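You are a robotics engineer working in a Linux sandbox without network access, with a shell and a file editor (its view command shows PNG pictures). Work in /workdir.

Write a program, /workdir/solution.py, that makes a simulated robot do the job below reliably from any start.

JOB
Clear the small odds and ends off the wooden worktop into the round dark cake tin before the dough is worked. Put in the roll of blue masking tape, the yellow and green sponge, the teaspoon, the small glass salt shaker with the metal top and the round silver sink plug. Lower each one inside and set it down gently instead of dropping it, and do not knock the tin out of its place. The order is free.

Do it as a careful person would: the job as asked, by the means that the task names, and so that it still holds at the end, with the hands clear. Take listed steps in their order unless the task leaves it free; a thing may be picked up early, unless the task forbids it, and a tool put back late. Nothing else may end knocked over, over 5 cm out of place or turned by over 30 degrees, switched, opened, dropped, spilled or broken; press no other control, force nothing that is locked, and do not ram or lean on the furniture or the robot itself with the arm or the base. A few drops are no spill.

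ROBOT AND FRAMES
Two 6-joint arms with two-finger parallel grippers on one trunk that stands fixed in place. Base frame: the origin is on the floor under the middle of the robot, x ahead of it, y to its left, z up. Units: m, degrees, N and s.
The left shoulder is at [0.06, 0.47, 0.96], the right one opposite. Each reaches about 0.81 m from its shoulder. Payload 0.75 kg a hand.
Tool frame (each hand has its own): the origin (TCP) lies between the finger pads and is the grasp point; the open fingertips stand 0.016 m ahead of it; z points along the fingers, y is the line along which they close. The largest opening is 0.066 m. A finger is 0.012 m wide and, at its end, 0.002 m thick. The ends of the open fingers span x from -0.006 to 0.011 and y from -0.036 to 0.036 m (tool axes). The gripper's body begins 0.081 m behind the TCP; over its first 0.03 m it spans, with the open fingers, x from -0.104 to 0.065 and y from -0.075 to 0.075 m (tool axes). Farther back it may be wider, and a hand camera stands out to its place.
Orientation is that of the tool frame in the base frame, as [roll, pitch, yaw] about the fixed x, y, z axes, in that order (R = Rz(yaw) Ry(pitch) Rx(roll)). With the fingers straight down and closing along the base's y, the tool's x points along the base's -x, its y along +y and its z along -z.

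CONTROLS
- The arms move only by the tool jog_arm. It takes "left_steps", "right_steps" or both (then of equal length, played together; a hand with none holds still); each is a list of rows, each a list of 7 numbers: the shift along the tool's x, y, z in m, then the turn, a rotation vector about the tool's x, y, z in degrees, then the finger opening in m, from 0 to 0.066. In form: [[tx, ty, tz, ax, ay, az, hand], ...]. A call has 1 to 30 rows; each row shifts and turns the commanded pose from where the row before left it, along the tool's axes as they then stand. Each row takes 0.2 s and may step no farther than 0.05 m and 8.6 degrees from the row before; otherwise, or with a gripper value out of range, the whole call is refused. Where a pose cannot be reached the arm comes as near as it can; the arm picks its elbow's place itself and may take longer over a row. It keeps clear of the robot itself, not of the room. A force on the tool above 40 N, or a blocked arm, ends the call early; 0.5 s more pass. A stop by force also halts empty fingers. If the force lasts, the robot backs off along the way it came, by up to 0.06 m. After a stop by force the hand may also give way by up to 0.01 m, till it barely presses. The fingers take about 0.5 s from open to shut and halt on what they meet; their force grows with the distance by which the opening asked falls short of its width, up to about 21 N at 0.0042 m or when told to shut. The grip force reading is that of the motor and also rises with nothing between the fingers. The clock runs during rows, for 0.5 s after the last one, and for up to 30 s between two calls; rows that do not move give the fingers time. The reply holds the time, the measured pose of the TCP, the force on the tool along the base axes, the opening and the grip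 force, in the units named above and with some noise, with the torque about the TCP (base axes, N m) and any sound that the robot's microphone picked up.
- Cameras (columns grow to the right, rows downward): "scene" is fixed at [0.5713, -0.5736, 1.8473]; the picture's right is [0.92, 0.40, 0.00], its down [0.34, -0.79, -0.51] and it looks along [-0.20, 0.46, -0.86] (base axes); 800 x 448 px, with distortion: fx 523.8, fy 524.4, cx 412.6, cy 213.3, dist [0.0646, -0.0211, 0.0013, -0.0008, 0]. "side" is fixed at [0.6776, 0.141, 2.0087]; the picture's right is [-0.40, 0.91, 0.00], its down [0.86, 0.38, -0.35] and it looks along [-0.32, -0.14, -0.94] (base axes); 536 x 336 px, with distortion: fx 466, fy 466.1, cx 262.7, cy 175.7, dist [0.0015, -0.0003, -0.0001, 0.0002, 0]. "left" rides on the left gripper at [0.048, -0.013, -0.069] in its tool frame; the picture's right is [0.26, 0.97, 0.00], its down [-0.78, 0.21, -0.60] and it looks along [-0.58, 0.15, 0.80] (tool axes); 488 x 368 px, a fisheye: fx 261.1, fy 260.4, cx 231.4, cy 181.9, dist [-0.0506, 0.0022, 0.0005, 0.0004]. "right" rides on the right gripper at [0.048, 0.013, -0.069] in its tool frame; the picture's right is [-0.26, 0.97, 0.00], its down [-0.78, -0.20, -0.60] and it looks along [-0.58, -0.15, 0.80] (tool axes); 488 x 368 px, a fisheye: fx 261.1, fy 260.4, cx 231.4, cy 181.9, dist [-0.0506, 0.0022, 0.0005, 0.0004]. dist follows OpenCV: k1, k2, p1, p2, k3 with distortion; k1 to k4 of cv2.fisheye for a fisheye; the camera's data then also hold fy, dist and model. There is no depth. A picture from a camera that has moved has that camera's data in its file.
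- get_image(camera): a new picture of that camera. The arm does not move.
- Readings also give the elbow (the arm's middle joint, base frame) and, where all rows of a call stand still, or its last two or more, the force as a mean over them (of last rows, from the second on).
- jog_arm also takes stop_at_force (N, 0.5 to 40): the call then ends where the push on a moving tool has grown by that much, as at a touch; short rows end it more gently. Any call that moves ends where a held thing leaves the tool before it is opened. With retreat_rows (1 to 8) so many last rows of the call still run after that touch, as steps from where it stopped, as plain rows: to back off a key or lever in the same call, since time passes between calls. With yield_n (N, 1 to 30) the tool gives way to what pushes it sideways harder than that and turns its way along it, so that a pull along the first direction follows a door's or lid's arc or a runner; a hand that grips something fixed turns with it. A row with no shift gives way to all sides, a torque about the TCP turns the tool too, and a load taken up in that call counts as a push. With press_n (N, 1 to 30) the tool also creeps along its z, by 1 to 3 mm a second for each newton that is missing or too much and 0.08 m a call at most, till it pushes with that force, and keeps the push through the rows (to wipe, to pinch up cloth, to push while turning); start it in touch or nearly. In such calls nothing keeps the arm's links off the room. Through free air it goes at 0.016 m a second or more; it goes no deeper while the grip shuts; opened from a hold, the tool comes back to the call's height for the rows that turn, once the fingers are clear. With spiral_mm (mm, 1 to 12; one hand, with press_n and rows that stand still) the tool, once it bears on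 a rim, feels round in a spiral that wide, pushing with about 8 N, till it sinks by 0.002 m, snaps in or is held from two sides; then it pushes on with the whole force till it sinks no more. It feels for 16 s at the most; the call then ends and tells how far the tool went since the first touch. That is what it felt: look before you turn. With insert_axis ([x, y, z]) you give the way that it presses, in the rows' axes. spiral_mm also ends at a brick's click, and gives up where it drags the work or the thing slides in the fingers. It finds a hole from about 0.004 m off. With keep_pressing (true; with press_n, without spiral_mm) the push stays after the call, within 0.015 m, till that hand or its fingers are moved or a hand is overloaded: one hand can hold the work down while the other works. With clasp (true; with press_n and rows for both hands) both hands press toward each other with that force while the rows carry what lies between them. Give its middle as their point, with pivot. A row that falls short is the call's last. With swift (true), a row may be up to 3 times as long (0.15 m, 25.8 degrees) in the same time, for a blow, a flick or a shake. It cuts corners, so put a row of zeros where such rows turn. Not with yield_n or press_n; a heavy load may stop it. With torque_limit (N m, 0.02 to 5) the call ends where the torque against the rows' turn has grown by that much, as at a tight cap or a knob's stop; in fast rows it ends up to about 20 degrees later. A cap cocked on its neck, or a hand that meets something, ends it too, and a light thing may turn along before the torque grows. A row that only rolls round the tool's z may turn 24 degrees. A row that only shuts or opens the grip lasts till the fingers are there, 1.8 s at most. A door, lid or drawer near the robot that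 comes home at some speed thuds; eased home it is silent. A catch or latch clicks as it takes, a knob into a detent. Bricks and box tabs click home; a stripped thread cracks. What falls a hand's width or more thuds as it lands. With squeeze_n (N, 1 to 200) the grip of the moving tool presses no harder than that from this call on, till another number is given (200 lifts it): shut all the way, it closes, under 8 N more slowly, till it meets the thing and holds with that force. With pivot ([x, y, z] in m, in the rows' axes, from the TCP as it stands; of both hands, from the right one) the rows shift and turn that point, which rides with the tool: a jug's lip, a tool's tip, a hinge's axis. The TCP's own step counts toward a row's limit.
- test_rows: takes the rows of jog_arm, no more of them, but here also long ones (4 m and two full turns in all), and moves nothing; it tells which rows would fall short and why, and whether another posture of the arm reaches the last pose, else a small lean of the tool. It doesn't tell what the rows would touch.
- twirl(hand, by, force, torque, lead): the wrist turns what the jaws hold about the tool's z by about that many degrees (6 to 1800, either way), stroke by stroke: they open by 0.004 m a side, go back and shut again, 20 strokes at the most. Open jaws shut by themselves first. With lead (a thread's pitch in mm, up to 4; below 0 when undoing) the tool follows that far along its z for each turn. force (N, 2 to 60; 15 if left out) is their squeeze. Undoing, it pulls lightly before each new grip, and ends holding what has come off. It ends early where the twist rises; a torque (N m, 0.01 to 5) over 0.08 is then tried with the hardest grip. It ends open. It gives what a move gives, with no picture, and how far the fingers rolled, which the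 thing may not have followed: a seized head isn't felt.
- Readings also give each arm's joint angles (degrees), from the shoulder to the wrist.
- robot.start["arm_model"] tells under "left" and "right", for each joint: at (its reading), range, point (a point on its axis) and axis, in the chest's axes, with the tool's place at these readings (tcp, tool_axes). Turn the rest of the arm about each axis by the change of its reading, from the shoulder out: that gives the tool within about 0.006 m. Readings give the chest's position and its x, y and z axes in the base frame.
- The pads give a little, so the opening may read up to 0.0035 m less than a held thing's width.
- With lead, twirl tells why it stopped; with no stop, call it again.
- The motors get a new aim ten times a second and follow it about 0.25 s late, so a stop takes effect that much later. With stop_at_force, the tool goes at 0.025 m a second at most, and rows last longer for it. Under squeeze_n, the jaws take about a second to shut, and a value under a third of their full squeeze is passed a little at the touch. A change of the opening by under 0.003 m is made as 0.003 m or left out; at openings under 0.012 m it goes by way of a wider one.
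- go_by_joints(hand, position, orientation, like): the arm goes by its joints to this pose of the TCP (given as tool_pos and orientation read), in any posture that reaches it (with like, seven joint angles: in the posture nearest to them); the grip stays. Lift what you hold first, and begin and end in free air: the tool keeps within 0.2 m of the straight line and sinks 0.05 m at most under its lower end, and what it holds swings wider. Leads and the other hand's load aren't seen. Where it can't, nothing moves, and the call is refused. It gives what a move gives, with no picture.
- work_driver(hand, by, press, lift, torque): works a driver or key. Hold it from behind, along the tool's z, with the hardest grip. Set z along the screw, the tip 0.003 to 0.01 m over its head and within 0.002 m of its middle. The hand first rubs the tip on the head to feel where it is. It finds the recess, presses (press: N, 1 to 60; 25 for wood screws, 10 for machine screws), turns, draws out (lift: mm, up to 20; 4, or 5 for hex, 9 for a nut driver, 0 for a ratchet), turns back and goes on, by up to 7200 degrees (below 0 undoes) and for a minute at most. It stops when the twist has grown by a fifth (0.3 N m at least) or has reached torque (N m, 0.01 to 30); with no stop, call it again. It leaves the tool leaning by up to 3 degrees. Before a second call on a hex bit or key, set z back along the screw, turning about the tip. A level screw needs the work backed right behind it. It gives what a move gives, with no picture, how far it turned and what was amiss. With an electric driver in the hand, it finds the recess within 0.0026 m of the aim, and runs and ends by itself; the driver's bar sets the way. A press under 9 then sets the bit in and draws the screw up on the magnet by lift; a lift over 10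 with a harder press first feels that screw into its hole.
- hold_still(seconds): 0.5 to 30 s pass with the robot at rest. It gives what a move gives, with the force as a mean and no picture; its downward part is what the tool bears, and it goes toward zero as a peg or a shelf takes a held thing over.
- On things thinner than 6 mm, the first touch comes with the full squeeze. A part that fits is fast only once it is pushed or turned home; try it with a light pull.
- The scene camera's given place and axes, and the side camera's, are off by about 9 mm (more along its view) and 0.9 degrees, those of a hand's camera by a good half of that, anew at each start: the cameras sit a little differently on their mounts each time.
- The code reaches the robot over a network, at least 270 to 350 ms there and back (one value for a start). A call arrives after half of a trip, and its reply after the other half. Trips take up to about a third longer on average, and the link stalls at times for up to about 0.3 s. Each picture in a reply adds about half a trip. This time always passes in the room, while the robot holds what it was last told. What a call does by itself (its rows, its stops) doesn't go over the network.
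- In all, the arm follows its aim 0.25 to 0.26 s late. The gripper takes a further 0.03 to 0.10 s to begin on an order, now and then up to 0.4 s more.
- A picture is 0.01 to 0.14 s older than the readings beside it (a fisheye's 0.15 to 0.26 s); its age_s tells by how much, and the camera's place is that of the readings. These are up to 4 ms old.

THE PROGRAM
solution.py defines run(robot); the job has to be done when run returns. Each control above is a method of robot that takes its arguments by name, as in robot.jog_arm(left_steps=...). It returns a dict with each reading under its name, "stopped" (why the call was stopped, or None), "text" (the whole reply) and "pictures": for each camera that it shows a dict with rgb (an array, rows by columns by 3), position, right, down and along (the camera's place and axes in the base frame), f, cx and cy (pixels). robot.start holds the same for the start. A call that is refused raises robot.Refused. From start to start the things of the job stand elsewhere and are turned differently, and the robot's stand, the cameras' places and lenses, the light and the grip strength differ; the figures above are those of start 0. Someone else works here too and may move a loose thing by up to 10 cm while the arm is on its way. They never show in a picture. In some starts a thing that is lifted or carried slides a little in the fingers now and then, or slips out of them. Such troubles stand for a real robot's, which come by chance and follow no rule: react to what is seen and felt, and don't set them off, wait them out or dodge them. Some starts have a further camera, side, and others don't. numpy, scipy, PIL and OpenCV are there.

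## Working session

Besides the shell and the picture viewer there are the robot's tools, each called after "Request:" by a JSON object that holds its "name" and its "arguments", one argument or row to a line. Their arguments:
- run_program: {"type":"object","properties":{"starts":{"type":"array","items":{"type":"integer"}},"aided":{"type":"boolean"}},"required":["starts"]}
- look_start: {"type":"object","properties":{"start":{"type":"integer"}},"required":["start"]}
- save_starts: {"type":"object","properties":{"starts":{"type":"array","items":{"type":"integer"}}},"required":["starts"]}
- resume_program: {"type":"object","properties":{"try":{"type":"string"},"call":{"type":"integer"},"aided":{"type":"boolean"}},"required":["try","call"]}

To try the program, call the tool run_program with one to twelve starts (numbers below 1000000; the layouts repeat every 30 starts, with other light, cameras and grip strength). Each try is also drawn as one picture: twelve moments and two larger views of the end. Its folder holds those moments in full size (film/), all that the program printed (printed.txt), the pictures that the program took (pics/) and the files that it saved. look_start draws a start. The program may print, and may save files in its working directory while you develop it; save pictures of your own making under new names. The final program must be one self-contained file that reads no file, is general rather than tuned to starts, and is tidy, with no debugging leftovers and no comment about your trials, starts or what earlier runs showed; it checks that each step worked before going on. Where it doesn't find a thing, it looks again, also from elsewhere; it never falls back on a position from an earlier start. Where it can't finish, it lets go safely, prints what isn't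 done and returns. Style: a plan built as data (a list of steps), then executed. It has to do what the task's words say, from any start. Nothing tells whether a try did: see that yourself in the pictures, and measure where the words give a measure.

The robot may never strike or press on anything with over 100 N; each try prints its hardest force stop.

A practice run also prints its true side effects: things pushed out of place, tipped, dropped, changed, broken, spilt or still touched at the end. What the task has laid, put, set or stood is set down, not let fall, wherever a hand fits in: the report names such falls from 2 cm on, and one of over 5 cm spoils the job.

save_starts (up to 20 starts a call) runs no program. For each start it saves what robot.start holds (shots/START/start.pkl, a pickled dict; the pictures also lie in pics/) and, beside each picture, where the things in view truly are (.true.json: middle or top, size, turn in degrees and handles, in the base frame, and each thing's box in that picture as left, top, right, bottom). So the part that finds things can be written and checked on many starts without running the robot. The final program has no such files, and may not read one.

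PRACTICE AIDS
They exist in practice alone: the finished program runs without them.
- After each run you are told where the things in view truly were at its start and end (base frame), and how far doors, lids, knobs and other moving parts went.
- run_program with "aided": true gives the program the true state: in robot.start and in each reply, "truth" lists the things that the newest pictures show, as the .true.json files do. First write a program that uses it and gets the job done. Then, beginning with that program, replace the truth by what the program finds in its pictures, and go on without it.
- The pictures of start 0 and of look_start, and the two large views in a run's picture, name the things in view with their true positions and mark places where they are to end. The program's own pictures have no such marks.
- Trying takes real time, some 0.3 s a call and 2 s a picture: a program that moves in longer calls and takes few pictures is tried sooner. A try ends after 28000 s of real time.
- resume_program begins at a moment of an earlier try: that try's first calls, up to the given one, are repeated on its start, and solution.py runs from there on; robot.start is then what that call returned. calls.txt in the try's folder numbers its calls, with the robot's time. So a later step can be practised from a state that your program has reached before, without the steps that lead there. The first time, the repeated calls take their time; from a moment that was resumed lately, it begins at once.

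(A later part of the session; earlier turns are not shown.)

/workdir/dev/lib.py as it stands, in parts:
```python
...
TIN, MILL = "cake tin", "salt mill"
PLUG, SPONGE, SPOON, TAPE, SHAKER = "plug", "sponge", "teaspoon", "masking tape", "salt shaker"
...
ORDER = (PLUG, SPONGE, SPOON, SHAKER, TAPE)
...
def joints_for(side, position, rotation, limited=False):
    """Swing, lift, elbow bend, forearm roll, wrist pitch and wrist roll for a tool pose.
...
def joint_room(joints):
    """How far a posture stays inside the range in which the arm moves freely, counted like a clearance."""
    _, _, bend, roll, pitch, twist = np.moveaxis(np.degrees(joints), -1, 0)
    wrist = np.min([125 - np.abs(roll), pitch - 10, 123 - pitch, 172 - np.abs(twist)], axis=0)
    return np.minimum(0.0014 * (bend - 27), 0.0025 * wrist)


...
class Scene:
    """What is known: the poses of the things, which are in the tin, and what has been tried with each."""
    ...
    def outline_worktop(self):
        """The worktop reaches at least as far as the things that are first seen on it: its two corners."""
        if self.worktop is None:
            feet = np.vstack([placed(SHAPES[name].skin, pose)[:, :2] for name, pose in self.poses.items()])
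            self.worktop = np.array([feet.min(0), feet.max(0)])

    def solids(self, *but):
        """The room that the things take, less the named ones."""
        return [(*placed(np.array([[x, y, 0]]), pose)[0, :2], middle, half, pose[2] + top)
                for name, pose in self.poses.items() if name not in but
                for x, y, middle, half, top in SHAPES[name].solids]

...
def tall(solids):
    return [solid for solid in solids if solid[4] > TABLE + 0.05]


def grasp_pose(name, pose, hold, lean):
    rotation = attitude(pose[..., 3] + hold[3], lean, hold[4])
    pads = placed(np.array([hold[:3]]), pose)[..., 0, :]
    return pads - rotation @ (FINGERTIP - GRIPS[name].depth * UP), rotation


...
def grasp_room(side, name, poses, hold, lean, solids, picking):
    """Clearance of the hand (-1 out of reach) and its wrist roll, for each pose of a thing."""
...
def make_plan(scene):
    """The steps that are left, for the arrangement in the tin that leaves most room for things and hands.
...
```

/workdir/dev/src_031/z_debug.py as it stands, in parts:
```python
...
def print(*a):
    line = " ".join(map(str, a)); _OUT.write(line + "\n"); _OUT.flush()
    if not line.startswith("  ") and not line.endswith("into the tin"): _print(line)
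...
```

Request:
{"name": "run_program", "arguments": {
  "starts": [136,137,138,139,140,141,142,143,144,145,146,147]
}}

```text
start 136: the program ran to its end; ended at 447 s after 167 calls; force stops 0; side effects: none; picture: runs/031_start136/film.png
truly, at the start (base frame, m): masking tape middle [0.394, 0.374, 0.912], turned 102.0 degrees; cake tin middle [0.346, -0.029, 0.937], turned -6.0 degrees; sponge middle [0.434, -0.307, 0.916]; teaspoon middle [0.424, 0.22, 0.907], turned -96.0 degrees; salt shaker middle [0.251, 0.136, 0.944], turned -8.0 degrees; plug middle [0.267, -0.365, 0.913], turned -111.0 degrees
truly, at the end (base frame, m): masking tape middle [0.337, -0.041, 0.947], turned 56.0 degrees; cake tin middle [0.346, -0.029, 0.937], turned -6.0 degrees; sponge middle [0.336, -0.066, 0.92]; teaspoon middle [0.327, -0.051, 0.939], turned -41.0 degrees; salt shaker middle [0.327, 0.032, 0.948], turned 6.0 degrees; plug middle [0.386, 0.005, 0.917], turned -81.0 degrees; salt mill middle [0.4, -0.53, 0.99], turned -90.0 degrees; kitchen scale tare button middle [0.259, 0.755, 0.919], slid to -0.0 (shut 0.0, open 0.002); kitchen scale middle [0.345, 0.81, 0.909], turned -90.0 degrees
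truly, parts that move: kitchen scale tare button slides from 0 (shut) to 2 (open) mm: -0 at the start, -0 to -0 on the way, -0 at the end; top tool unit drawer slides from 0 (shut) to 475 (open) mm: 0 at the start, 0 to 0 on the way, 0 at the end; right pantry cupboard door turns from 0 (shut) to 108 (open) degrees: 0 at the start, 0 to 0 on the way, 0 at the end; left pantry cupboard door turns from 0 (shut) to 108 (open) degrees: 0 at the start, 0 to 0 on the way, 0 at the end
plug: right hand, into the tin
sponge: right hand, into the tin
teaspoon: left hand, into the tin
salt shaker: left hand, into the tin
masking tape: left hand, into the tin
All five things have been set down in the tin.

start 137: the program ran to its end; ended at 452 s after 170 calls; force stops 0; side effects: none; picture: runs/031_start137/film.png
truly, at the start (base frame, m): masking tape middle [0.296, 0.401, 0.912], turned -114.0 degrees; cake tin middle [0.335, -0.051, 0.937], turned 33.0 degrees; sponge middle [0.376, -0.383, 0.916]; teaspoon middle [0.338, 0.268, 0.907], turned 175.0 degrees; salt shaker middle [0.402, 0.164, 0.944], turned 78.0 degrees; plug middle [0.281, -0.259, 0.913], turned 135.0 degrees
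truly, at the end (base frame, m): masking tape middle [0.322, -0.041, 0.948], turned -169.0 degrees; cake tin middle [0.335, -0.051, 0.937], turned 33.0 degrees; sponge middle [0.304, -0.021, 0.92]; teaspoon middle [0.303, -0.045, 0.937], turned 71.0 degrees; salt shaker middle [0.353, -0.108, 0.948], turned 66.0 degrees; plug middle [0.385, -0.039, 0.917], turned 133.0 degrees; salt mill middle [0.4, -0.53, 0.99], turned -90.0 degrees; kitchen scale tare button middle [0.259, 0.755, 0.919], slid to -0.0 (shut 0.0, open 0.002); kitchen scale middle [0.345, 0.81, 0.909], turned -90.0 degrees
truly, parts that move: kitchen scale tare button slides from 0 (shut) to 2 (open) mm: -0 at the start, -0 to -0 on the way, -0 at the end; top tool unit drawer slides from 0 (shut) to 475 (open) mm: 0 at the start, 0 to 0 on the way, 0 at the end
plug: right hand, into the tin
sponge: right hand, into the tin
teaspoon: left hand, into the tin
salt shaker: left hand, into the tin
masking tape: left hand, into the tin
All five things have been set down in the tin.

start 138: the program ran to its end; ended at 590 s after 215 calls; force stops 0; side effects: none; picture: runs/031_start138/film.png
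truly, at the start (base frame, m): masking tape middle [0.447, 0.325, 0.912], turned 11.0 degrees; cake tin middle [0.39, -0.139, 0.937], turned 69.0 degrees; sponge middle [0.465, -0.352, 0.916]; teaspoon middle [0.417, 0.054, 0.907], turned 5.0 degrees; salt shaker middle [0.339, 0.254, 0.944], turned 163.0 degrees; plug middle [0.365, -0.463, 0.913], turned -147.0 degrees
truly, at the end (base frame, m): masking tape middle [0.351, -0.13, 0.95], turned -64.0 degrees; cake tin middle [0.39, -0.139, 0.937], turned 69.0 degrees; sponge middle [0.355, -0.151, 0.92]; teaspoon middle [0.361, -0.132, 0.937], turned -82.0 degrees; salt shaker middle [0.452, -0.157, 0.948], turned 103.0 degrees; plug middle [0.421, -0.096, 0.917], turned -102.0 degrees; salt mill middle [0.45, -0.58, 0.99], turned -90.0 degrees; kitchen scale tare button middle [0.309, 0.705, 0.919], slid to -0.0 (shut 0.0, open 0.002); kitchen scale middle [0.395, 0.76, 0.909], turned -90.0 degrees
truly, parts that move: kitchen scale tare button slides from 0 (shut) to 2 (open) mm: -0 at the start, -0 to -0 on the way, -0 at the end; top tool unit drawer slides from 0 (shut) to 475 (open) mm: 0 at the start, 0 to 0 on the way, 0 at the end
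plug: right hand, into the tin
sponge: right hand, into the tin
teaspoon: left hand, to a handier place
teaspoon: right hand, into the tin
salt shaker: left hand, to a handier place
salt shaker: right hand, into the tin
masking tape: left hand, into the tin
All five things have been set down in the tin.

start 139: the program ran to its end; ended at 497 s after 179 calls; force stops 0; side effects: none; picture: runs/031_start139/film.png
truly, at the start (base frame, m): masking tape middle [0.447, 0.445, 0.912], turned 122.0 degrees; cake tin middle [0.38, -0.059, 0.937], turned -64.0 degrees; sponge middle [0.469, -0.32, 0.916]; teaspoon middle [0.376, 0.222, 0.907], turned -3.0 degrees; salt shaker middle [0.292, 0.126, 0.944], turned -121.0 degrees; plug middle [0.338, -0.297, 0.913], turned 147.0 degrees
truly, at the end (base frame, m): masking tape middle [0.354, -0.076, 0.952], turned 91.0 degrees; cake tin middle [0.38, -0.058, 0.937], turned -64.0 degrees; sponge middle [0.347, -0.076, 0.92]; teaspoon middle [0.363, -0.071, 0.939], turned 137.0 degrees; salt shaker middle [0.406, 0.001, 0.948], turned -138.0 degrees; plug middle [0.429, -0.068, 0.917], turned 168.0 degrees; salt mill middle [0.45, -0.53, 0.99], turned -90.0 degrees; kitchen scale tare button middle [0.309, 0.755, 0.919], slid to -0.0 (shut 0.0, open 0.002); kitchen scale middle [0.395, 0.81, 0.909], turned -90.0 degrees
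truly, parts that move: kitchen scale tare button slides from 0 (shut) to 2 (open) mm: -0 at the start, -0 to -0 on the way, -0 at the end; right pantry cupboard door turns from 0 (shut) to 108 (open) degrees: 0 at the start, 0 to 0 on the way, 0 at the end; left pantry cupboard door turns from 0 (shut) to 108 (open) degrees: 0 at the start, 0 to 0 on the way, 0 at the end
plug: right hand, into the tin
plug: right hand, into the tin
plug: right hand, into the tin
sponge: right hand, into the tin
teaspoon: left hand, into the tin
salt shaker: right hand, into the tin
masking tape: left hand, into the tin
All five things have been set down in the tin.

start 140: the program ran to its end; ended at 562 s after 209 calls; force stops 0; side effects: none; picture: runs/031_start140/film.png
truly, at the start (base frame, m): masking tape middle [0.409, 0.276, 0.912], turned 151.0 degrees; cake tin middle [0.41, -0.139, 0.937], turned 174.0 degrees; sponge middle [0.434, -0.438, 0.916]; teaspoon middle [0.439, 0.039, 0.907], turned 23.0 degrees; salt shaker middle [0.331, 0.133, 0.944], turned -144.0 degrees; plug middle [0.312, -0.325, 0.913], turned -63.0 degrees; kitchen scale tare button middle [0.309, 0.705, 0.919], slid to -0.0 (shut 0.0, open 0.002); kitchen scale middle [0.395, 0.76, 0.909], turned -90.0 degrees
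truly, at the end (base frame, m): masking tape middle [0.383, -0.141, 0.951], turned -132.0 degrees; cake tin middle [0.41, -0.139, 0.937], turned 174.0 degrees; sponge middle [0.376, -0.128, 0.92]; teaspoon middle [0.382, -0.145, 0.937], turned 84.0 degrees; salt shaker middle [0.472, -0.119, 0.948], turned 172.0 degrees; plug middle [0.442, -0.181, 0.917], turned -64.0 degrees; salt mill middle [0.45, -0.58, 0.99], turned -90.0 degrees; kitchen scale middle [0.395, 0.76, 0.909], turned -90.0 degrees
truly, parts that move: kitchen scale tare button slides from 0 (shut) to 2 (open) mm: -0 at the start, -0 to -0 on the way, -0 at the end; top tool unit drawer slides from 0 (shut) to 475 (open) mm: 0 at the start, 0 to 0 on the way, 0 at the end; right pantry cupboard door turns from 0 (shut) to 108 (open) degrees: 0 at the start, 0 to 0 on the way, 0 at the end; left pantry cupboard door turns from 0 (shut) to 108 (open) degrees: 0 at the start, 0 to 0 on the way, 0 at the end; second tool unit drawer slides from 0 (shut) to 475 (open) mm: 0 at the start, 0 to 0 on the way, 0 at the end
plug: right hand, into the tin
sponge: right hand, into the tin
teaspoon: right hand, into the tin
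salt shaker: right hand, into the tin
masking tape: left hand, to a handier place
masking tape: left hand, to a handier place
masking tape: left hand, to a handier place
masking tape: right hand, into the tin
All five things have been set down in the tin.

start 141: the program ran to its end; ended at 483 s after 179 calls; force stops 0; side effects: none; picture: runs/031_start141/film.png
truly, at the start (base frame, m): masking tape middle [0.42, 0.406, 0.912], turned -96.0 degrees; cake tin middle [0.418, -0.036, 0.937], turned -178.0 degrees; sponge middle [0.473, -0.376, 0.916]; teaspoon middle [0.467, 0.15, 0.907], turned 36.0 degrees; salt shaker middle [0.307, 0.281, 0.944], turned 11.0 degrees; plug middle [0.365, -0.328, 0.913], turned -169.0 degrees
truly, at the end (base frame, m): masking tape middle [0.418, -0.01, 0.95], turned -138.0 degrees; cake tin middle [0.416, -0.036, 0.937], turned -178.0 degrees; sponge middle [0.404, 0.002, 0.92]; teaspoon middle [0.42, -0.009, 0.936], turned 164.0 degrees; salt shaker middle [0.414, -0.1, 0.948], turned -5.0 degrees; plug middle [0.467, -0.054, 0.917], turned -140.0 degrees; salt mill middle [0.45, -0.53, 0.99], turned -90.0 degrees; kitchen scale tare button middle [0.309, 0.755, 0.919], slid to -0.0 (shut 0.0, open 0.002); kitchen scale middle [0.395, 0.81, 0.909], turned -90.0 degrees
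truly, parts that move: kitchen scale tare button slides from 0 (shut) to 2 (open) mm: -0 at the start, -0 to -0 on the way, -0 at the end; right pantry cupboard door turns from 0 (shut) to 108 (open) degrees: 0 at the start, 0 to 0 on the way, 0 at the end; left pantry cupboard door turns from 0 (shut) to 108 (open) degrees: 0 at the start, 0 to 0 on the way, 0 at the end; top tool unit drawer slides from 0 (shut) to 475 (open) mm: 0 at the start, 0 to 0 on the way, 0 at the end; second tool unit drawer slides from 0 (shut) to 475 (open) mm: 0 at the start, 0 to 0 on the way, 0 at the end
plug: right hand, into the tin
sponge: right hand, into the tin
teaspoon: left hand, into the tin
teaspoon: left hand, into the tin
teaspoon: left hand, into the tin
salt shaker: left hand, into the tin
masking tape: left hand, into the tin
All five things have been set down in the tin.

start 142: the program ran to its end; ended at 463 s after 175 calls; force stops 0; side effects: none; picture: runs/031_start142/film.png
truly, at the start (base frame, m): masking tape middle [0.422, 0.393, 0.912], turned 129.0 degrees; cake tin middle [0.383, -0.134, 0.937], turned 8.0 degrees; sponge middle [0.466, -0.44, 0.916]; teaspoon middle [0.425, 0.11, 0.907], turned -103.0 degrees; salt shaker middle [0.348, 0.026, 0.944], turned -41.0 degrees; plug middle [0.328, -0.427, 0.913], turned -165.0 degrees; kitchen scale tare button middle [0.309, 0.705, 0.919], slid to -0.0 (shut 0.0, open 0.002); kitchen scale middle [0.395, 0.76, 0.909], turned -90.0 degrees
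truly, at the end (base frame, m): masking tape middle [0.399, -0.105, 0.95], turned 103.0 degrees; cake tin middle [0.383, -0.134, 0.937], turned 8.0 degrees; sponge middle [0.414, -0.122, 0.92]; teaspoon middle [0.399, -0.113, 0.937], turned -42.0 degrees; salt shaker middle [0.361, -0.197, 0.948], turned 124.0 degrees; plug middle [0.331, -0.122, 0.917], turned -105.0 degrees; salt mill middle [0.45, -0.58, 0.99], turned -90.0 degrees; kitchen scale tare button middle [0.309, 0.705, 0.919], slid to -0.0 (shut 0.0, open 0.002); kitchen scale middle [0.395, 0.76, 0.909], turned -90.0 degrees
truly, parts that move: kitchen scale tare button slides from 0 (shut) to 2 (open) mm: -0 at the start, -0 to -0 on the way, -0 at the end; top tool unit drawer slides from 0 (shut) to 475 (open) mm: 0 at the start, 0 to 0 on the way, 0 at the end
plug: right hand, into the tin
sponge: right hand, into the tin
teaspoon: left hand, into the tin
salt shaker: right hand, into the tin
masking tape: left hand, into the tin
All five things have been set down in the tin.

start 143: the program ran to its end; ended at 455 s after 169 calls; force stops 0; side effects: none; picture: runs/031_start143/film.png
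truly, at the start (base frame, m): masking tape middle [0.406, 0.372, 0.912], turned -36.0 degrees; cake tin middle [0.433, -0.04, 0.937], turned -90.0 degrees; sponge middle [0.441, -0.402, 0.916]; teaspoon middle [0.455, 0.162, 0.907], turned 55.0 degrees; salt shaker middle [0.348, 0.121, 0.944], turned 149.0 degrees; plug middle [0.359, -0.199, 0.913], turned 79.0 degrees
truly, at the end (base frame, m): masking tape middle [0.431, -0.007, 0.952], turned -64.0 degrees; cake tin middle [0.433, -0.04, 0.937], turned -90.0 degrees; sponge middle [0.42, 0.0, 0.92]; teaspoon middle [0.438, -0.017, 0.935], turned 165.0 degrees; salt shaker middle [0.425, -0.108, 0.948], turned 150.0 degrees; plug middle [0.484, -0.058, 0.917], turned 80.0 degrees; salt mill middle [0.45, -0.53, 0.99], turned -90.0 degrees; kitchen scale tare button middle [0.309, 0.755, 0.919], slid to -0.0 (shut 0.0, open 0.002); kitchen scale middle [0.395, 0.81, 0.909], turned -90.0 degrees
truly, parts that move: kitchen scale tare button slides from 0 (shut) to 2 (open) mm: -0 at the start, -0 to -0 on the way, -0 at the end; right pantry cupboard door turns from 0 (shut) to 108 (open) degrees: 0 at the start, 0 to 0 on the way, 0 at the end
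plug: right hand, into the tin
sponge: right hand, into the tin
teaspoon: left hand, into the tin
salt shaker: left hand, into the tin
masking tape: left hand, into the tin
All five things have been set down in the tin.

start 144: the program ran to its end; ended at 571 s after 226 calls; force stops 0; side effects: none; picture: runs/031_start144/film.png
truly, at the start (base frame, m): masking tape middle [0.464, 0.302, 0.912], turned -178.0 degrees; cake tin middle [0.413, -0.044, 0.937], turned -4.0 degrees; sponge middle [0.472, -0.302, 0.916]; teaspoon middle [0.361, 0.134, 0.907], turned 167.0 degrees; salt shaker middle [0.317, 0.263, 0.944], turned -20.0 degrees; plug middle [0.331, -0.368, 0.913], turned -33.0 degrees
truly, at the end (base frame, m): masking tape middle [0.422, -0.005, 0.949], turned 149.0 degrees; cake tin middle [0.413, -0.044, 0.937], turned -4.0 degrees; sponge middle [0.403, -0.008, 0.92]; teaspoon middle [0.422, -0.015, 0.935], turned 160.0 degrees; salt shaker middle [0.411, -0.093, 0.948], turned 3.0 degrees; plug middle [0.468, -0.068, 0.917], turned -19.0 degrees; salt mill middle [0.45, -0.53, 0.99], turned -90.0 degrees; kitchen scale tare button middle [0.309, 0.755, 0.919], slid to -0.0 (shut 0.0, open 0.002); kitchen scale middle [0.395, 0.81, 0.909], turned -90.0 degrees
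truly, parts that move: kitchen scale tare button slides from 0 (shut) to 2 (open) mm: -0 at the start, -0 to -0 on the way, -0 at the end; right pantry cupboard door turns from 0 (shut) to 108 (open) degrees: 0 at the start, 0 to 0 on the way, 0 at the end; left pantry cupboard door turns from 0 (shut) to 108 (open) degrees: 0 at the start, 0 to 0 on the way, 0 at the end; top tool unit drawer slides from 0 (shut) to 475 (open) mm: 0 at the start, 0 to 0 on the way, 0 at the end
plug: right hand, into the tin
sponge: right hand, into the tin
teaspoon: left hand, into the tin
salt shaker: left hand, into the tin
Setback: the load has left the left hand
salt shaker: left hand, into the tin
masking tape: left hand, into the tin
All five things have been set down in the tin.

start 145: the program ran to its end; ended at 616 s after 243 calls; force stops 0; side effects: none; picture: runs/031_start145/film.png
truly, at the start (base frame, m): masking tape middle [0.429, 0.454, 0.912], turned 98.0 degrees; cake tin middle [0.402, -0.012, 0.937], turned 10.0 degrees; sponge middle [0.469, -0.259, 0.916]; teaspoon middle [0.447, 0.219, 0.907], turned 2.0 degrees; salt shaker middle [0.335, 0.205, 0.944], turned -158.0 degrees; plug middle [0.356, -0.391, 0.913], turned -50.0 degrees
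truly, at the end (base frame, m): masking tape middle [0.426, -0.001, 0.949], turned 58.0 degrees; cake tin middle [0.403, -0.013, 0.937], turned 10.0 degrees; sponge middle [0.432, -0.001, 0.92]; teaspoon middle [0.423, 0.006, 0.934], turned 141.0 degrees; salt shaker middle [0.412, -0.083, 0.948], turned -148.0 degrees; plug middle [0.352, 0.003, 0.917], turned -4.0 degrees; salt mill middle [0.45, -0.53, 0.99], turned -90.0 degrees; kitchen scale tare button middle [0.309, 0.755, 0.919], slid to -0.0 (shut 0.0, open 0.002); kitchen scale middle [0.395, 0.81, 0.909], turned -90.0 degrees
truly, parts that move: kitchen scale tare button slides from 0 (shut) to 2 (open) mm: -0 at the start, -0 to -0 on the way, -0 at the end; right pantry cupboard door turns from 0 (shut) to 108 (open) degrees: 0 at the start, 0 to 0 on the way, 0 at the end; left pantry cupboard door turns from 0 (shut) to 108 (open) degrees: 0 at the start, 0 to 0 on the way, 0 at the end; top tool unit drawer slides from 0 (shut) to 475 (open) mm: 0 at the start, 0 to 0 on the way, 0 at the end; second tool unit drawer slides from 0 (shut) to 475 (open) mm: 0 at the start, 0 to 0 on the way, 0 at the end
plug: right hand, into the tin
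sponge: right hand, into the tin
teaspoon: left hand, into the tin
teaspoon: left hand, into the tin
salt shaker: left hand, into the tin
salt shaker: left hand, into the tin
Setback: the salt shaker did not come to rest at its place in the tin
salt shaker: left hand, into the tin
masking tape: left hand, into the tin
All five things have been set down in the tin.

start 146: the program ran to its end; ended at 642 s after 240 calls; force stops 0; side effects: none; picture: runs/031_start146/film.png
truly, at the start (base frame, m): masking tape middle [0.389, 0.314, 0.912], turned 146.0 degrees; cake tin middle [0.38, -0.142, 0.937], turned -97.0 degrees; sponge middle [0.452, -0.482, 0.916]; teaspoon middle [0.459, 0.067, 0.907], turned -87.0 degrees; salt shaker middle [0.385, 0.166, 0.944], turned 88.0 degrees; plug middle [0.478, -0.361, 0.913], turned -142.0 degrees; kitchen scale tare button middle [0.309, 0.705, 0.919], slid to -0.0 (shut 0.0, open 0.002); kitchen scale middle [0.395, 0.76, 0.909], turned -90.0 degrees
truly, at the end (base frame, m): masking tape middle [0.345, -0.14, 0.953], turned 52.0 degrees; cake tin middle [0.38, -0.142, 0.937], turned -97.0 degrees; sponge middle [0.344, -0.131, 0.92]; teaspoon middle [0.352, -0.149, 0.938], turned 85.0 degrees; salt shaker middle [0.442, -0.121, 0.948], turned 46.0 degrees; plug middle [0.41, -0.182, 0.917], turned -125.0 degrees; salt mill middle [0.45, -0.58, 0.99], turned -90.0 degrees; kitchen scale tare button middle [0.309, 0.705, 0.919], slid to -0.0 (shut 0.0, open 0.002); kitchen scale middle [0.395, 0.76, 0.909], turned -90.0 degrees
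truly, parts that move: kitchen scale tare button slides from 0 (shut) to 2 (open) mm: -0 at the start, -0 to -0 on the way, -0 at the end; top tool unit drawer slides from 0 (shut) to 475 (open) mm: 0 at the start, 0 to 0 on the way, 0 at the end; second tool unit drawer slides from 0 (shut) to 475 (open) mm: 0 at the start, 0 to 0 on the way, 0 at the end
plug: right hand, into the tin
plug: right hand, into the tin
sponge: right hand, into the tin
teaspoon: left hand, to a handier place
teaspoon: right hand, into the tin
salt shaker: right hand, into the tin
masking tape: left hand, into the tin
Setback: the load has left the left hand
masking tape: left hand, into the tin
All five things have been set down in the tin.

start 147: the program ran to its end; ended at 1873 s after 693 calls; force stops 0; side effects: none; picture: runs/031_start147/film.png
truly, at the start (base frame, m): masking tape middle [0.396, 0.456, 0.912], turned 102.0 degrees; cake tin middle [0.483, 0.01, 0.937], turned -90.0 degrees; sponge middle [0.52, -0.176, 0.916]; teaspoon middle [0.514, 0.221, 0.907], turned 109.0 degrees; salt shaker middle [0.363, 0.252, 0.944], turned 131.0 degrees; plug middle [0.426, -0.322, 0.913], turned 108.0 degrees
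truly, at the end (base frame, m): masking tape middle [0.494, 0.047, 0.926], turned 77.0 degrees; cake tin middle [0.491, 0.017, 0.937], turned -88.0 degrees; sponge middle [0.525, -0.174, 0.916]; teaspoon middle [0.516, 0.035, 0.914], turned 120.0 degrees; salt shaker middle [0.462, -0.035, 0.948], turned 117.0 degrees; plug middle [0.53, -0.024, 0.917], turned 156.0 degrees; salt mill middle [0.5, -0.48, 0.99], turned -90.0 degrees; kitchen scale tare button middle [0.359, 0.805, 0.919], slid to -0.0 (shut 0.0, open 0.002)
truly, parts that move: kitchen scale tare button slides from 0 (shut) to 2 (open) mm: -0 at the start, -0 to -0 on the way, -0 at the end; right pantry cupboard door turns from 0 (shut) to 108 (open) degrees: 0 at the start, 0 to 0 on the way, 0 at the end; left pantry cupboard door turns from 0 (shut) to 108 (open) degrees: 0 at the start, 0 to 0 on the way, 0 at the end; top tool unit drawer slides from 0 (shut) to 475 (open) mm: 0 at the start, 0 to 0 on the way, 0 at the end; second tool unit drawer slides from 0 (shut) to 475 (open) mm: 0 at the start, 0 to 0 on the way, 0 at the end
plug: right hand, to a handier place
plug: right hand, to a handier place
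plug: right hand, to a handier place
Setback: the load has left the right hand
plug: right hand, to a handier place
Setback: the load has left the right hand
plug: right hand, into the tin
Setback: the plug did not come to rest at its place in the tin
plug: right hand, to a handier place
plug: left hand, into the tin
sponge: right hand, into the tin
Setback: no room to lower the sponge into the tin
sponge: right hand, into the tin
Setback: no room to lower the sponge into the tin
sponge: right hand, into the tin
Setback: no room to lower the sponge into the tin
sponge: right hand, to a handier place
sponge: right hand, into the tin
Setback: no room to lower the sponge into the tin
sponge: right hand, into the tin
Setback: no room to lower the sponge into the tin
sponge: right hand, into the tin
Setback: no room to lower the sponge into the tin
sponge: right hand, to a handier place
sponge: right hand, into the tin
Setback: no room to lower the sponge into the tin
sponge: right hand, into the tin
Setback: no room to lower the sponge into the tin
teaspoon: left hand, into the tin
Setback: the load has left the left hand
teaspoon: left hand, into the tin
salt shaker: left hand, into the tin
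masking tape: left hand, into the tin
Not done: the sponge is not in the tin
```

View /workdir/runs/031_start147/film.png

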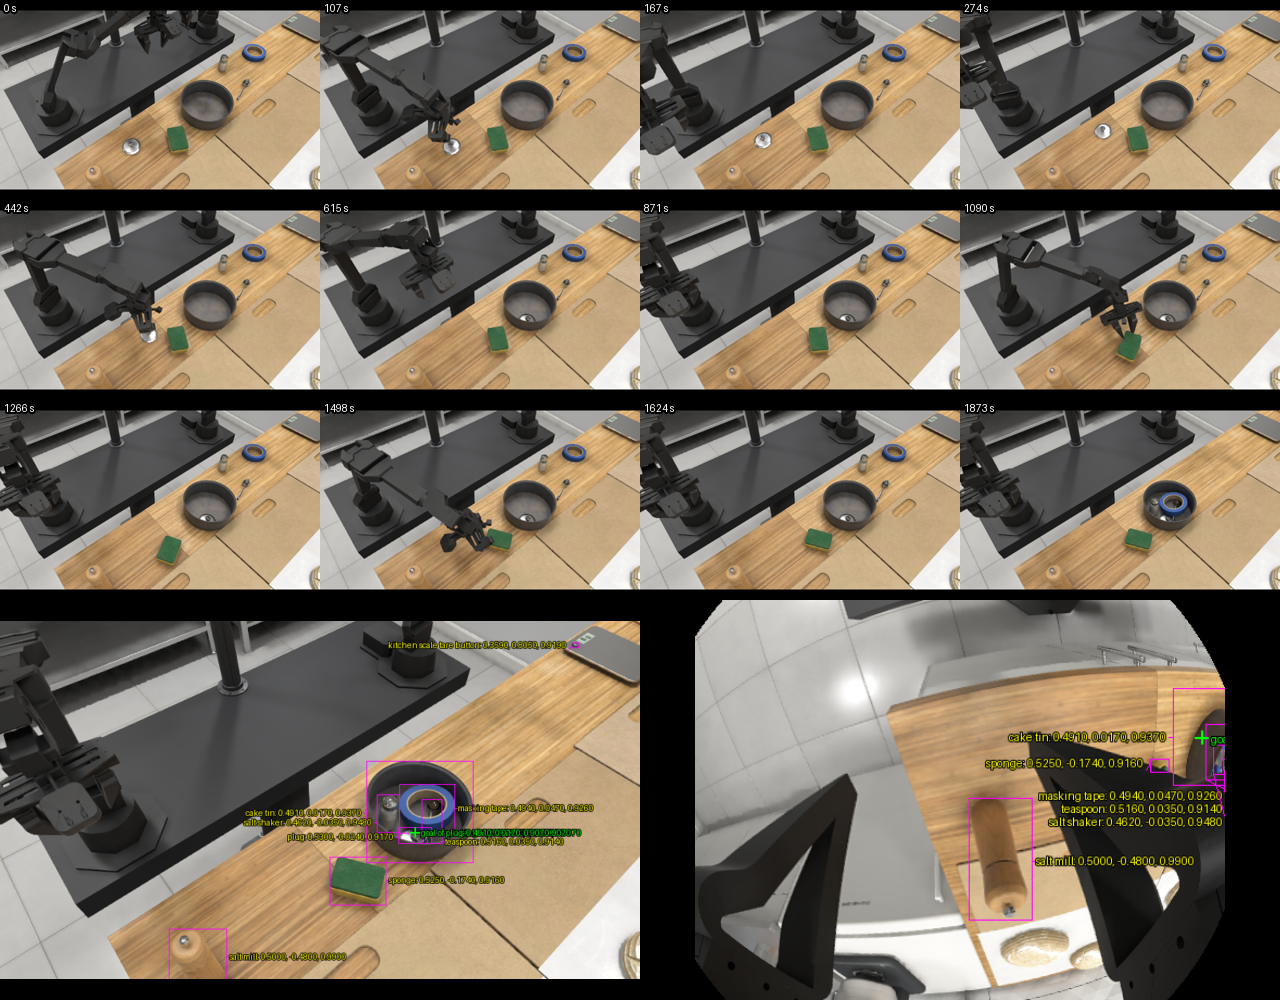

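```bash
cd /workdir; cat > dev/h6.py <<'E'
import sys; sys.path.insert(0,'/workdir/dev')
from lib import *
def show(sc):
    for st in make_plan(sc):
        so=sc.solids(*ORDER)
        print('  ',st.name[-6:],st.side,f'lean {np.degrees(st.lean):.0f}','to',(st.goal[:2]-(0 if st.tin is None else st.tin[:2])).round(3),'room %.0f/%.0f'%tuple(grasp_room(st.side,st.name,p[None],st.hold,st.lean,tall(so),k)[0][0]*1e3 for p,k in ((st.source,True),(st.goal,False))),
          'reach %.0f'%(1e3*joint_room(joints_for(st.side,*grasp_pose(st.name,st.goal+[0,0,.08*(st.tin is not None),0],st.hold,st.lean)))))
for d in ((0,0),(-.008,-.005),(.008,.007)):
  for packed in (0,1):
    sc=Scene(); P=lambda x,y,a=0,z=.9:np.array([x,y,z,a])
    sc.poses={TIN:P(.483+d[0],.01+d[1]),MILL:P(.5,-.48),TAPE:P(.396,.456),SPONGE:P(.52,-.176,1.2),SPOON:P(.514,.221,1.9),SHAKER:P(.363,.252),PLUG:P(.426,-.322)}
    sc.outline_worktop()
    if packed: sc.poses[PLUG]=P(.522+d[0],-.031+d[1],0,.904); sc.packed.add(PLUG)
    print(d,packed); show(sc)
E
python3 dev/h6.py
```

```text
(0, 0) 0
   plug right lean -10 to [ 0.376 -0.108] room 45/33 reach 35
   plug left lean 45 to [ 0.04 -0.04] room 22/17 reach 18
   sponge right lean -30 to [0.01 0.03] room 24/6 reach 7
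   aspoon left lean -30 to [0.01 0.03] room 44/23 reach 15
   shaker left lean 45 to [-0.03 -0.05] room 57/12 reach 19
   g tape left lean -35 to [0.01 0.03] room 28/24 reach 21
(0, 0) 1
   sponge right lean -30 to [0.01 0.03] room 24/6 reach 7
   aspoon left lean -30 to [0.01 0.03] room 44/23 reach 15
   shaker left lean 45 to [-0.03 -0.05] room 57/12 reach 19
   g tape left lean -35 to [0.01 0.03] room 28/24 reach 21
(-0.008, -0.005) 0
   plug right lean -15 to [-0.03 -0.04] room 55/4 reach 9
   sponge right lean -30 to [0.03 0.02] room 24/6 reach 9
   aspoon left lean -35 to [0.02 0.02] room 32/18 reach 10
   shaker left lean -20 to [-0.06  0.03] room 53/11 reach 18
   g tape left lean -35 to [0.03 0.01] room 38/26 reach 22
(-0.008, -0.005) 1
   sponge right lean -30 to [0.01 0.03] room 24/6 reach 15
   aspoon left lean -30 to [0.01 0.03] room 44/23 reach 16
   shaker left lean 50 to [-0.03 -0.05] room 56/13 reach 14
   g tape left lean -35 to [0.01 0.03] room 28/24 reach 21
(0.008, 0.007) 0
   plug right lean 50 to [0.04 0.04] room 27/10 reach 11
   sponge right lean -45 to [0.411 0.172] room 14/-1000 reach 18
   sponge left lean -25 to [-0.01 -0.03] room 34/6 reach 7
   aspoon left lean -35 to [-0.02 -0.02] room 32/19 reach 15
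   shaker left lean -20 to [-0.04  0.05] room 65/12 reach 20
   g tape left lean -35 to [ 0.   -0.03] room 38/24 reach 13
(0.008, 0.007) 1
   sponge right lean -30 to [-0.01  0.03] room 24/0 reach 10
   aspoon left lean -30 to [-0.01  0.03] room 44/21 reach 16
   shaker left lean 45 to [-0.03 -0.05] room 57/12 reach 18
   g tape left lean -30 to [0.   0.03] room 38/22 reach 12
```

```bash
cd /workdir; ls; cmp solution.py dev/final_031.py && echo same; wc -l src/*.py; cat src/e_plan.py
```

```text
dev
pics
runs
shots
solution.py
src
start0
v
same
  228 src/a_shapes.py
   73 src/b_arm.py
  218 src/c_vision.py
  188 src/d_hand.py
  289 src/e_plan.py
  390 src/f_job.py
   65 src/x1.py
   50 src/x2.py
    8 src/x3.py
   74 src/z_debug.py
 1583 total
# ---------------------------------------------------------------- planning

LEANS = np.radians(np.arange(-50, 51, 5))
ALL_YAWS = np.radians(np.arange(0, 360, 15))
REGRASP_COST = 0.15
REPEAT_COST = 0.03
BLOCKED_COST = 0.4
EDGE_COST = 0.15
HOPELESS = 2.0
MOST_TRIES = 10
TIN_INSIDE = 0.098
TIN_SPOTS = np.mgrid[-7:8, -7:8].reshape(2, -1).T / 100
SUPPORTS = {PLUG: TIN, SPONGE: TIN, SPOON: SPONGE, SHAKER: TIN, TAPE: SPONGE}
LEVELS = {PLUG: TIN_FLOOR, SPONGE: TIN_FLOOR, SPOON: TIN_FLOOR + 0.031, SHAKER: TIN_FLOOR, TAPE: TIN_FLOOR + 0.037}


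class Scene:
    """What is known: the poses of the things, which are in the tin, and what has been tried with each."""

    def __init__(self):
        self.poses = {}
        self.packed = set()
        self.worktop = None
        self.tried = {name: [] for name in GRIPS}
        self.blocked = {name: [] for name in ORDER}

    def note(self, name, pose):
        """Take a new pose of a thing. What lies in the tin goes along with it."""
        if name == TIN:
            for inside in self.packed:
                self.poses[inside] = self.poses[inside] + np.r_[(pose - self.poses[TIN])[:3], 0]
        self.poses.pop({SHAKER: TOPPLED, TOPPLED: SHAKER}.get(name), None)
        self.poses[name] = np.array(pose)

    def outline_worktop(self):
        """The worktop reaches at least as far as the things that are first seen on it: its two corners."""
        if self.worktop is None:
            feet = np.vstack([placed(SHAPES[name].skin, pose)[:, :2] for name, pose in self.poses.items()])
            self.worktop = np.array([feet.min(0), feet.max(0)])

    def solids(self, *but):
        """The room that the things take, less the named ones."""
        return [(*placed(np.array([[x, y, 0]]), pose)[0, :2], middle, half, pose[2] + top)
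                for name, pose in self.poses.items() if name not in but
                for x, y, middle, half, top in SHAPES[name].solids]

    def missing(self):
        """The things whose place is not known."""
        return {TIN, MILL, *ORDER} - {SHAKER if name == TOPPLED else name for name in self.poses}

    def to_fetch(self, name):
        return name in self.poses and name not in self.packed and len(self.tried[name]) < MOST_TRIES


@dataclass(frozen=True)
class Step:
    """Take a thing from one pose to another with one grip.

    The goal lies in the tin if the tin's pose is given. With stand_up the thing is turned upright on the way.
    """
    name: str
    side: str
    hold: tuple
    lean: float
    source: np.ndarray
    goal: np.ndarray
    tin: np.ndarray = None
    stand_up: bool = False


def risk(margin):
    """The cost of a clearance: 1 at a touch, and next to nothing from two centimetres on."""
    return np.exp(-np.maximum(margin, -0.04) / 0.004)


def tall(solids):
    return [solid for solid in solids if solid[4] > TABLE + 0.05]


def grasp_pose(name, pose, hold, lean):
    rotation = attitude(pose[..., 3] + hold[3], lean, hold[4])
    pads = placed(np.array([hold[:3]]), pose)[..., 0, :]
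    return pads - rotation @ (FINGERTIP - GRIPS[name].depth * UP), rotation


def way_in(rotation):
    """The line, one metre high, by which a grasp is neared: upright, or along the fingers to keep the thing in view."""
    along = rotation[..., 2] / rotation[..., 2:, 2]
    return np.where(rotation[..., 2:, 0] < 0, along, UP)


def turned(poses, yaws):
    """Each pose with each of some yaws added."""
    return (np.reshape(poses, (-1, 1, 4)) + np.outer(yaws, [0, 0, 0, 1])).reshape(-1, 4)


def look_alikes(name, poses):
    """The poses at which a thing lies just as it does at the given ones."""
    period = SHAPES[name].period
    return turned(poses, np.arange(0, 6, period) if period else ALL_YAWS)


def grasp_room(side, name, poses, hold, lean, solids, picking):
    """Clearance of the hand (-1 out of reach) and its wrist roll, for each pose of a thing."""
    position, rotation = grasp_pose(name, poses, hold, lean)
    rise = 0.04 * way_in(rotation) if picking else (TABLE + TIN_RIM + 0.012 - poses[:, 2:3]) * UP
    joints = joints_for(side, position, rotation)
    room = np.minimum(joint_room(joints), joint_room(joints_for(side, position + rise, rotation)))
    free = room > 0
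    cloud = hand_points(GRIPS[name].opening if picking else GRIPS[name].release)
    points = position[free, None] + cloud @ np.swapaxes(rotation[free], 1, 2)
    rooms = [room[free], clearance(points, solids), points[:, -len(HAND_BODY):, 2].min(1) - TABLE - 0.005]
    if picking:
        rooms.append(clearance(points + rise[free, None], tall(solids)))
    room[free], room[~free] = np.min(rooms, axis=0), -1
    return room, joints[:, 5]


def grasps_of(name):
    """The hands, holds and leans for a thing. One that sags does so least with the fingers pointing toward it."""
    grip = GRIPS[name]
    return [(side, hold, lean) for side in SHOULDERS for hold in grip.holds for lean in LEANS
            if not grip.sag or lean * np.sign(hold[0] * np.cos(hold[3]) + hold[1] * np.sin(hold[3])) < 0.1]


def grasp_costs(name, poses, solids, picking, grasps=None):
    """Cost and wrist roll of each way to grasp a thing (rows) at each of some poses (columns)."""
    grasps = grasps or grasps_of(name)
    rooms, twists = zip(*(grasp_room(side, name, poses, hold, lean, solids, picking) for side, hold, lean in grasps))
    slants = [[0.02 * (lean + 0.15) ** 2 + 0.3 * abs(hold[4])] for _, hold, lean in grasps]
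    return risk(np.array(rooms)) + slants, np.array(twists)


def repeat_costs(name, poses, tried):
    """The cost of taking a thing much as an earlier step tried to, for each way (rows) and pose (columns)."""
    grasps = grasps_of(name)
    repeats = np.zeros((len(grasps), len(poses)))
    for step in tried:
        same_grasp = [(side, hold) == (step.side, step.hold) and abs(lean - step.lean) < 0.3
                      for side, hold, lean in grasps]
        offsets = poses - step.source
        repeats += np.outer(same_grasp, (np.hypot(*offsets.T[:2]) < 0.02) & (np.cos(offsets[:, 3]) > 0.85))
    return REPEAT_COST * repeats ** 2


def best_step(name, source, goal, solids, tried, tin=None):
    """The step with most room at both ends, little lean and little turning of the wrist."""
    sources, goals = look_alikes(name, source), look_alikes(name, goal)
    pick, pick_twist = grasp_costs(name, sources, solids, True)
    pick += repeat_costs(name, sources, tried)
    put, put_twist = grasp_costs(name, goals, solids if tin is None else tall(solids), tin is None)
    cost = pick[:, :, None] + put[:, None] + 0.003 * np.abs(pick_twist[:, :, None] - put_twist[:, None])
    grasp, start, end = np.unravel_index(np.argmin(cost), cost.shape)
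    return Step(name, *grasps_of(name)[grasp], sources[start], goals[end], tin)


def footprint(name, poses):
    """The middles and radii of the discs that a thing covers at each of some poses."""
    solids = np.array(SHAPES[name].solids, float)
    return placed(solids[:, :3] * [1, 1, 0], poses)[..., :2], solids[:, 2] + solids[:, 3]


def pair_costs(name, poses, other, other_poses):
    """The cost of each pair of poses of two things in the tin: one rests on the other, or keeps away from it."""
    if SUPPORTS[other] == name:
        return risk(0.026 - np.linalg.norm(poses[:, None, :2] - other_poses[:, :2], axis=-1))
    (middles, radii), (other_middles, other_radii) = footprint(name, poses), footprint(other, other_poses)
    distances = np.linalg.norm(middles[:, None, :, None] - other_middles[:, None], axis=-1)
    return risk((distances - radii[:, None] - other_radii).min((2, 3)))


def stopovers(name, scene, solids):
    """Poses on the worktop near the tin at which a thing can be put down for another grip, and their costs.

    These grow toward other things and toward the front edge, and where an earlier stop has not helped.
    """
    (low_x, low_y), (high_x, high_y) = worktop = scene.worktop
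    places = np.mgrid[low_x + 0.035:high_x:0.035, low_y:high_y:0.04, TABLE:TABLE + 1, 0:1].reshape(4, -1).T
    places = places[np.abs(np.linalg.norm(places[:, :2] - scene.poses[TIN][:2], axis=1) - 0.21) < 0.07]
    stops = turned(places, ALL_YAWS[::2])
    skins = placed(SHAPES[name].skin, stops)
    on_worktop = ((skins[..., :2] > worktop[0]) & (skins[..., :2] < worktop[1])).all((1, 2))
    gaps = clearance(skins, solids)
    costs = risk(gaps - 0.008) + EDGE_COST * np.exp((low_x - skins[..., 0].min(1)) / 0.022)
    for step in scene.tried[name]:
        costs += REGRASP_COST * (np.linalg.norm(stops[:, :2] - step.goal[:2], axis=1) < 0.025)
    return stops[on_worktop & (gaps > 0.015)], costs[on_worktop & (gaps > 0.015)]


def ways_to_fetch(name, scene, solids):
    """The stopovers, first of them None for no stop, and the cost of each grasp (rows) by way of each (columns)."""
    if not scene.to_fetch(name):
        return [None], np.zeros((len(grasps_of(name)), 1))
    sources = look_alikes(name, scene.poses[name])
    direct = grasp_costs(name, sources, solids, True)[0] + repeat_costs(name, sources, scene.tried[name])
    direct = direct.min(1, keepdims=True)
    stops, stop_costs = stopovers(name, scene, solids)
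    at_stop = grasp_costs(name, stops, solids, True)[0]
    there = (direct + at_stop).min(0)
    if not SHAPES[name].period:
        there = np.where((stops[:, None, :2] == stops[:, :2]).all(2), there, np.inf).min(1, initial=np.inf)
    return [None, *stops], np.c_[direct, REGRASP_COST + stop_costs + there + at_stop]


def stood_up(side, hold, lean):
    """What a grasp of the toppled shaker becomes when the hand has turned it upright."""
    return side, (0, 0, SHAPES[SHAKER].height / 2 + hold[0], hold[3], 0), lean + np.cos(hold[3]) * np.pi / 2


def steps_to_stand_up(scene):
    """The steps that stand a toppled shaker on its foot, after turning it on the worktop if need be."""
    source, solids, grasps = scene.poses[TOPPLED], scene.solids(TOPPLED), grasps_of(TOPPLED)
    stands, stand_costs = stopovers(SHAKER, scene, solids)
    put = grasp_costs(SHAKER, stands, solids, True, [stood_up(*grasp) for grasp in grasps])[0] + stand_costs
    stops, fetch = ways_to_fetch(TOPPLED, scene, solids)
    total = fetch.min(1) + put.min(1, initial=np.inf)
    if total.min() > HOPELESS:
        return []
    best = total.argmin()
    stop = stops[fetch[best].argmin()]
    steps = [] if stop is None else [best_step(TOPPLED, source, stop, solids, scene.tried[TOPPLED])]
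    start = source if stop is None else stop
    way = np.hypot(*(stands - start).T[:2]) - 0.1 * np.cos(stands[:, 3] - start[3])
    return [*steps, Step(TOPPLED, *grasps[best], start, stands[np.argmin(put[best] + 0.03 * way)], stand_up=True)]


class Options:
    """The poses in the tin that a thing can be given, what each costs, and the steps that take it there."""

    def __init__(self, name, scene, gone):
        self.name, self.tin, self.tried = name, scene.poses[TIN], scene.tried[name]
        self.source = scene.poses[name] if scene.to_fetch(name) else None
        if name in scene.packed:
            self.spots, self.costs = scene.poses[name][None], np.zeros(1)
            return
        self.solids = scene.solids(name, *gone)
        self.spots, self.costs = self.spots_in_tin()
        for offset in scene.blocked[name]:
            self.costs += BLOCKED_COST * (np.linalg.norm(self.spots[:, :2] - self.tin[:2] - offset, axis=1) < 0.025)
        put = grasp_costs(name, look_alikes(name, self.spots), tall(self.solids), False)[0]
        put = put.reshape(len(put), len(self.spots), -1).min(2)
        self.stops, fetch = ways_to_fetch(name, scene, self.solids)
        total = fetch.min(1, keepdims=True) + put
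        self.costs += total.min(0)
        self.ways = fetch.argmin(1)[total.argmin(0)]

    def spots_in_tin(self):
        period = SHAPES[self.name].period
        spots = np.c_[TIN_SPOTS + self.tin[:2], np.tile([self.tin[2] + LEVELS[self.name], 0], (len(TIN_SPOTS), 1))]
        spots = turned(spots, ALL_YAWS[ALL_YAWS < period - 0.01] if period else [0])
        middles, radii = footprint(self.name, spots)
        wall = TIN_INSIDE - (np.linalg.norm(middles - self.tin[:2], axis=-1) + radii).max(1)
        return spots[wall > 0.006], risk(wall[wall > 0.006])

    def steps(self, index):
        if self.source is None or self.costs[index] > HOPELESS:
            return []
        stop = self.stops[self.ways[index]]
        if stop is None:
            return [best_step(self.name, self.source, self.spots[index], self.solids, self.tried, self.tin)]
        return [best_step(self.name, self.source, stop, self.solids, self.tried),
                best_step(self.name, stop, self.spots[index], self.solids, self.tried, self.tin)]


def make_plan(scene):
    """The steps that are left, for the arrangement in the tin that leaves most room for things and hands.

    Once the sponge and the shaker have their places, those of the other three do not depend on each other.
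    """
    options, gone = {}, []
    for name in ORDER:
        options[name] = Options(name, scene, gone)
        if options[name].source is not None and options[name].costs.min() <= HOPELESS:
            gone.append(name)
    pairs = {(name, other): pair_costs(name, options[name].spots, other, options[other].spots)
             for name in (SPONGE, SHAKER) for other in ORDER if other not in (name, SPONGE)}
    others = (PLUG, SPOON, TAPE)

    def costs_of(name, sponge):
        return options[name].costs + pairs[SPONGE, name][sponge] + pairs[SHAKER, name]

    total = options[SPONGE].costs[:, None] + options[SHAKER].costs + pairs[SPONGE, SHAKER]
    total += [sum(costs_of(name, sponge).min(1) for name in others) for sponge in range(len(total))]
    chosen = dict(zip((SPONGE, SHAKER), np.unravel_index(np.argmin(total), total.shape)))
    chosen.update({name: np.argmin(costs_of(name, chosen[SPONGE])[chosen[SHAKER]]) for name in others})
    first = steps_to_stand_up(scene) if scene.to_fetch(TOPPLED) else []
    return first + [step for name in ORDER for step in options[name].steps(chosen[name])]
```

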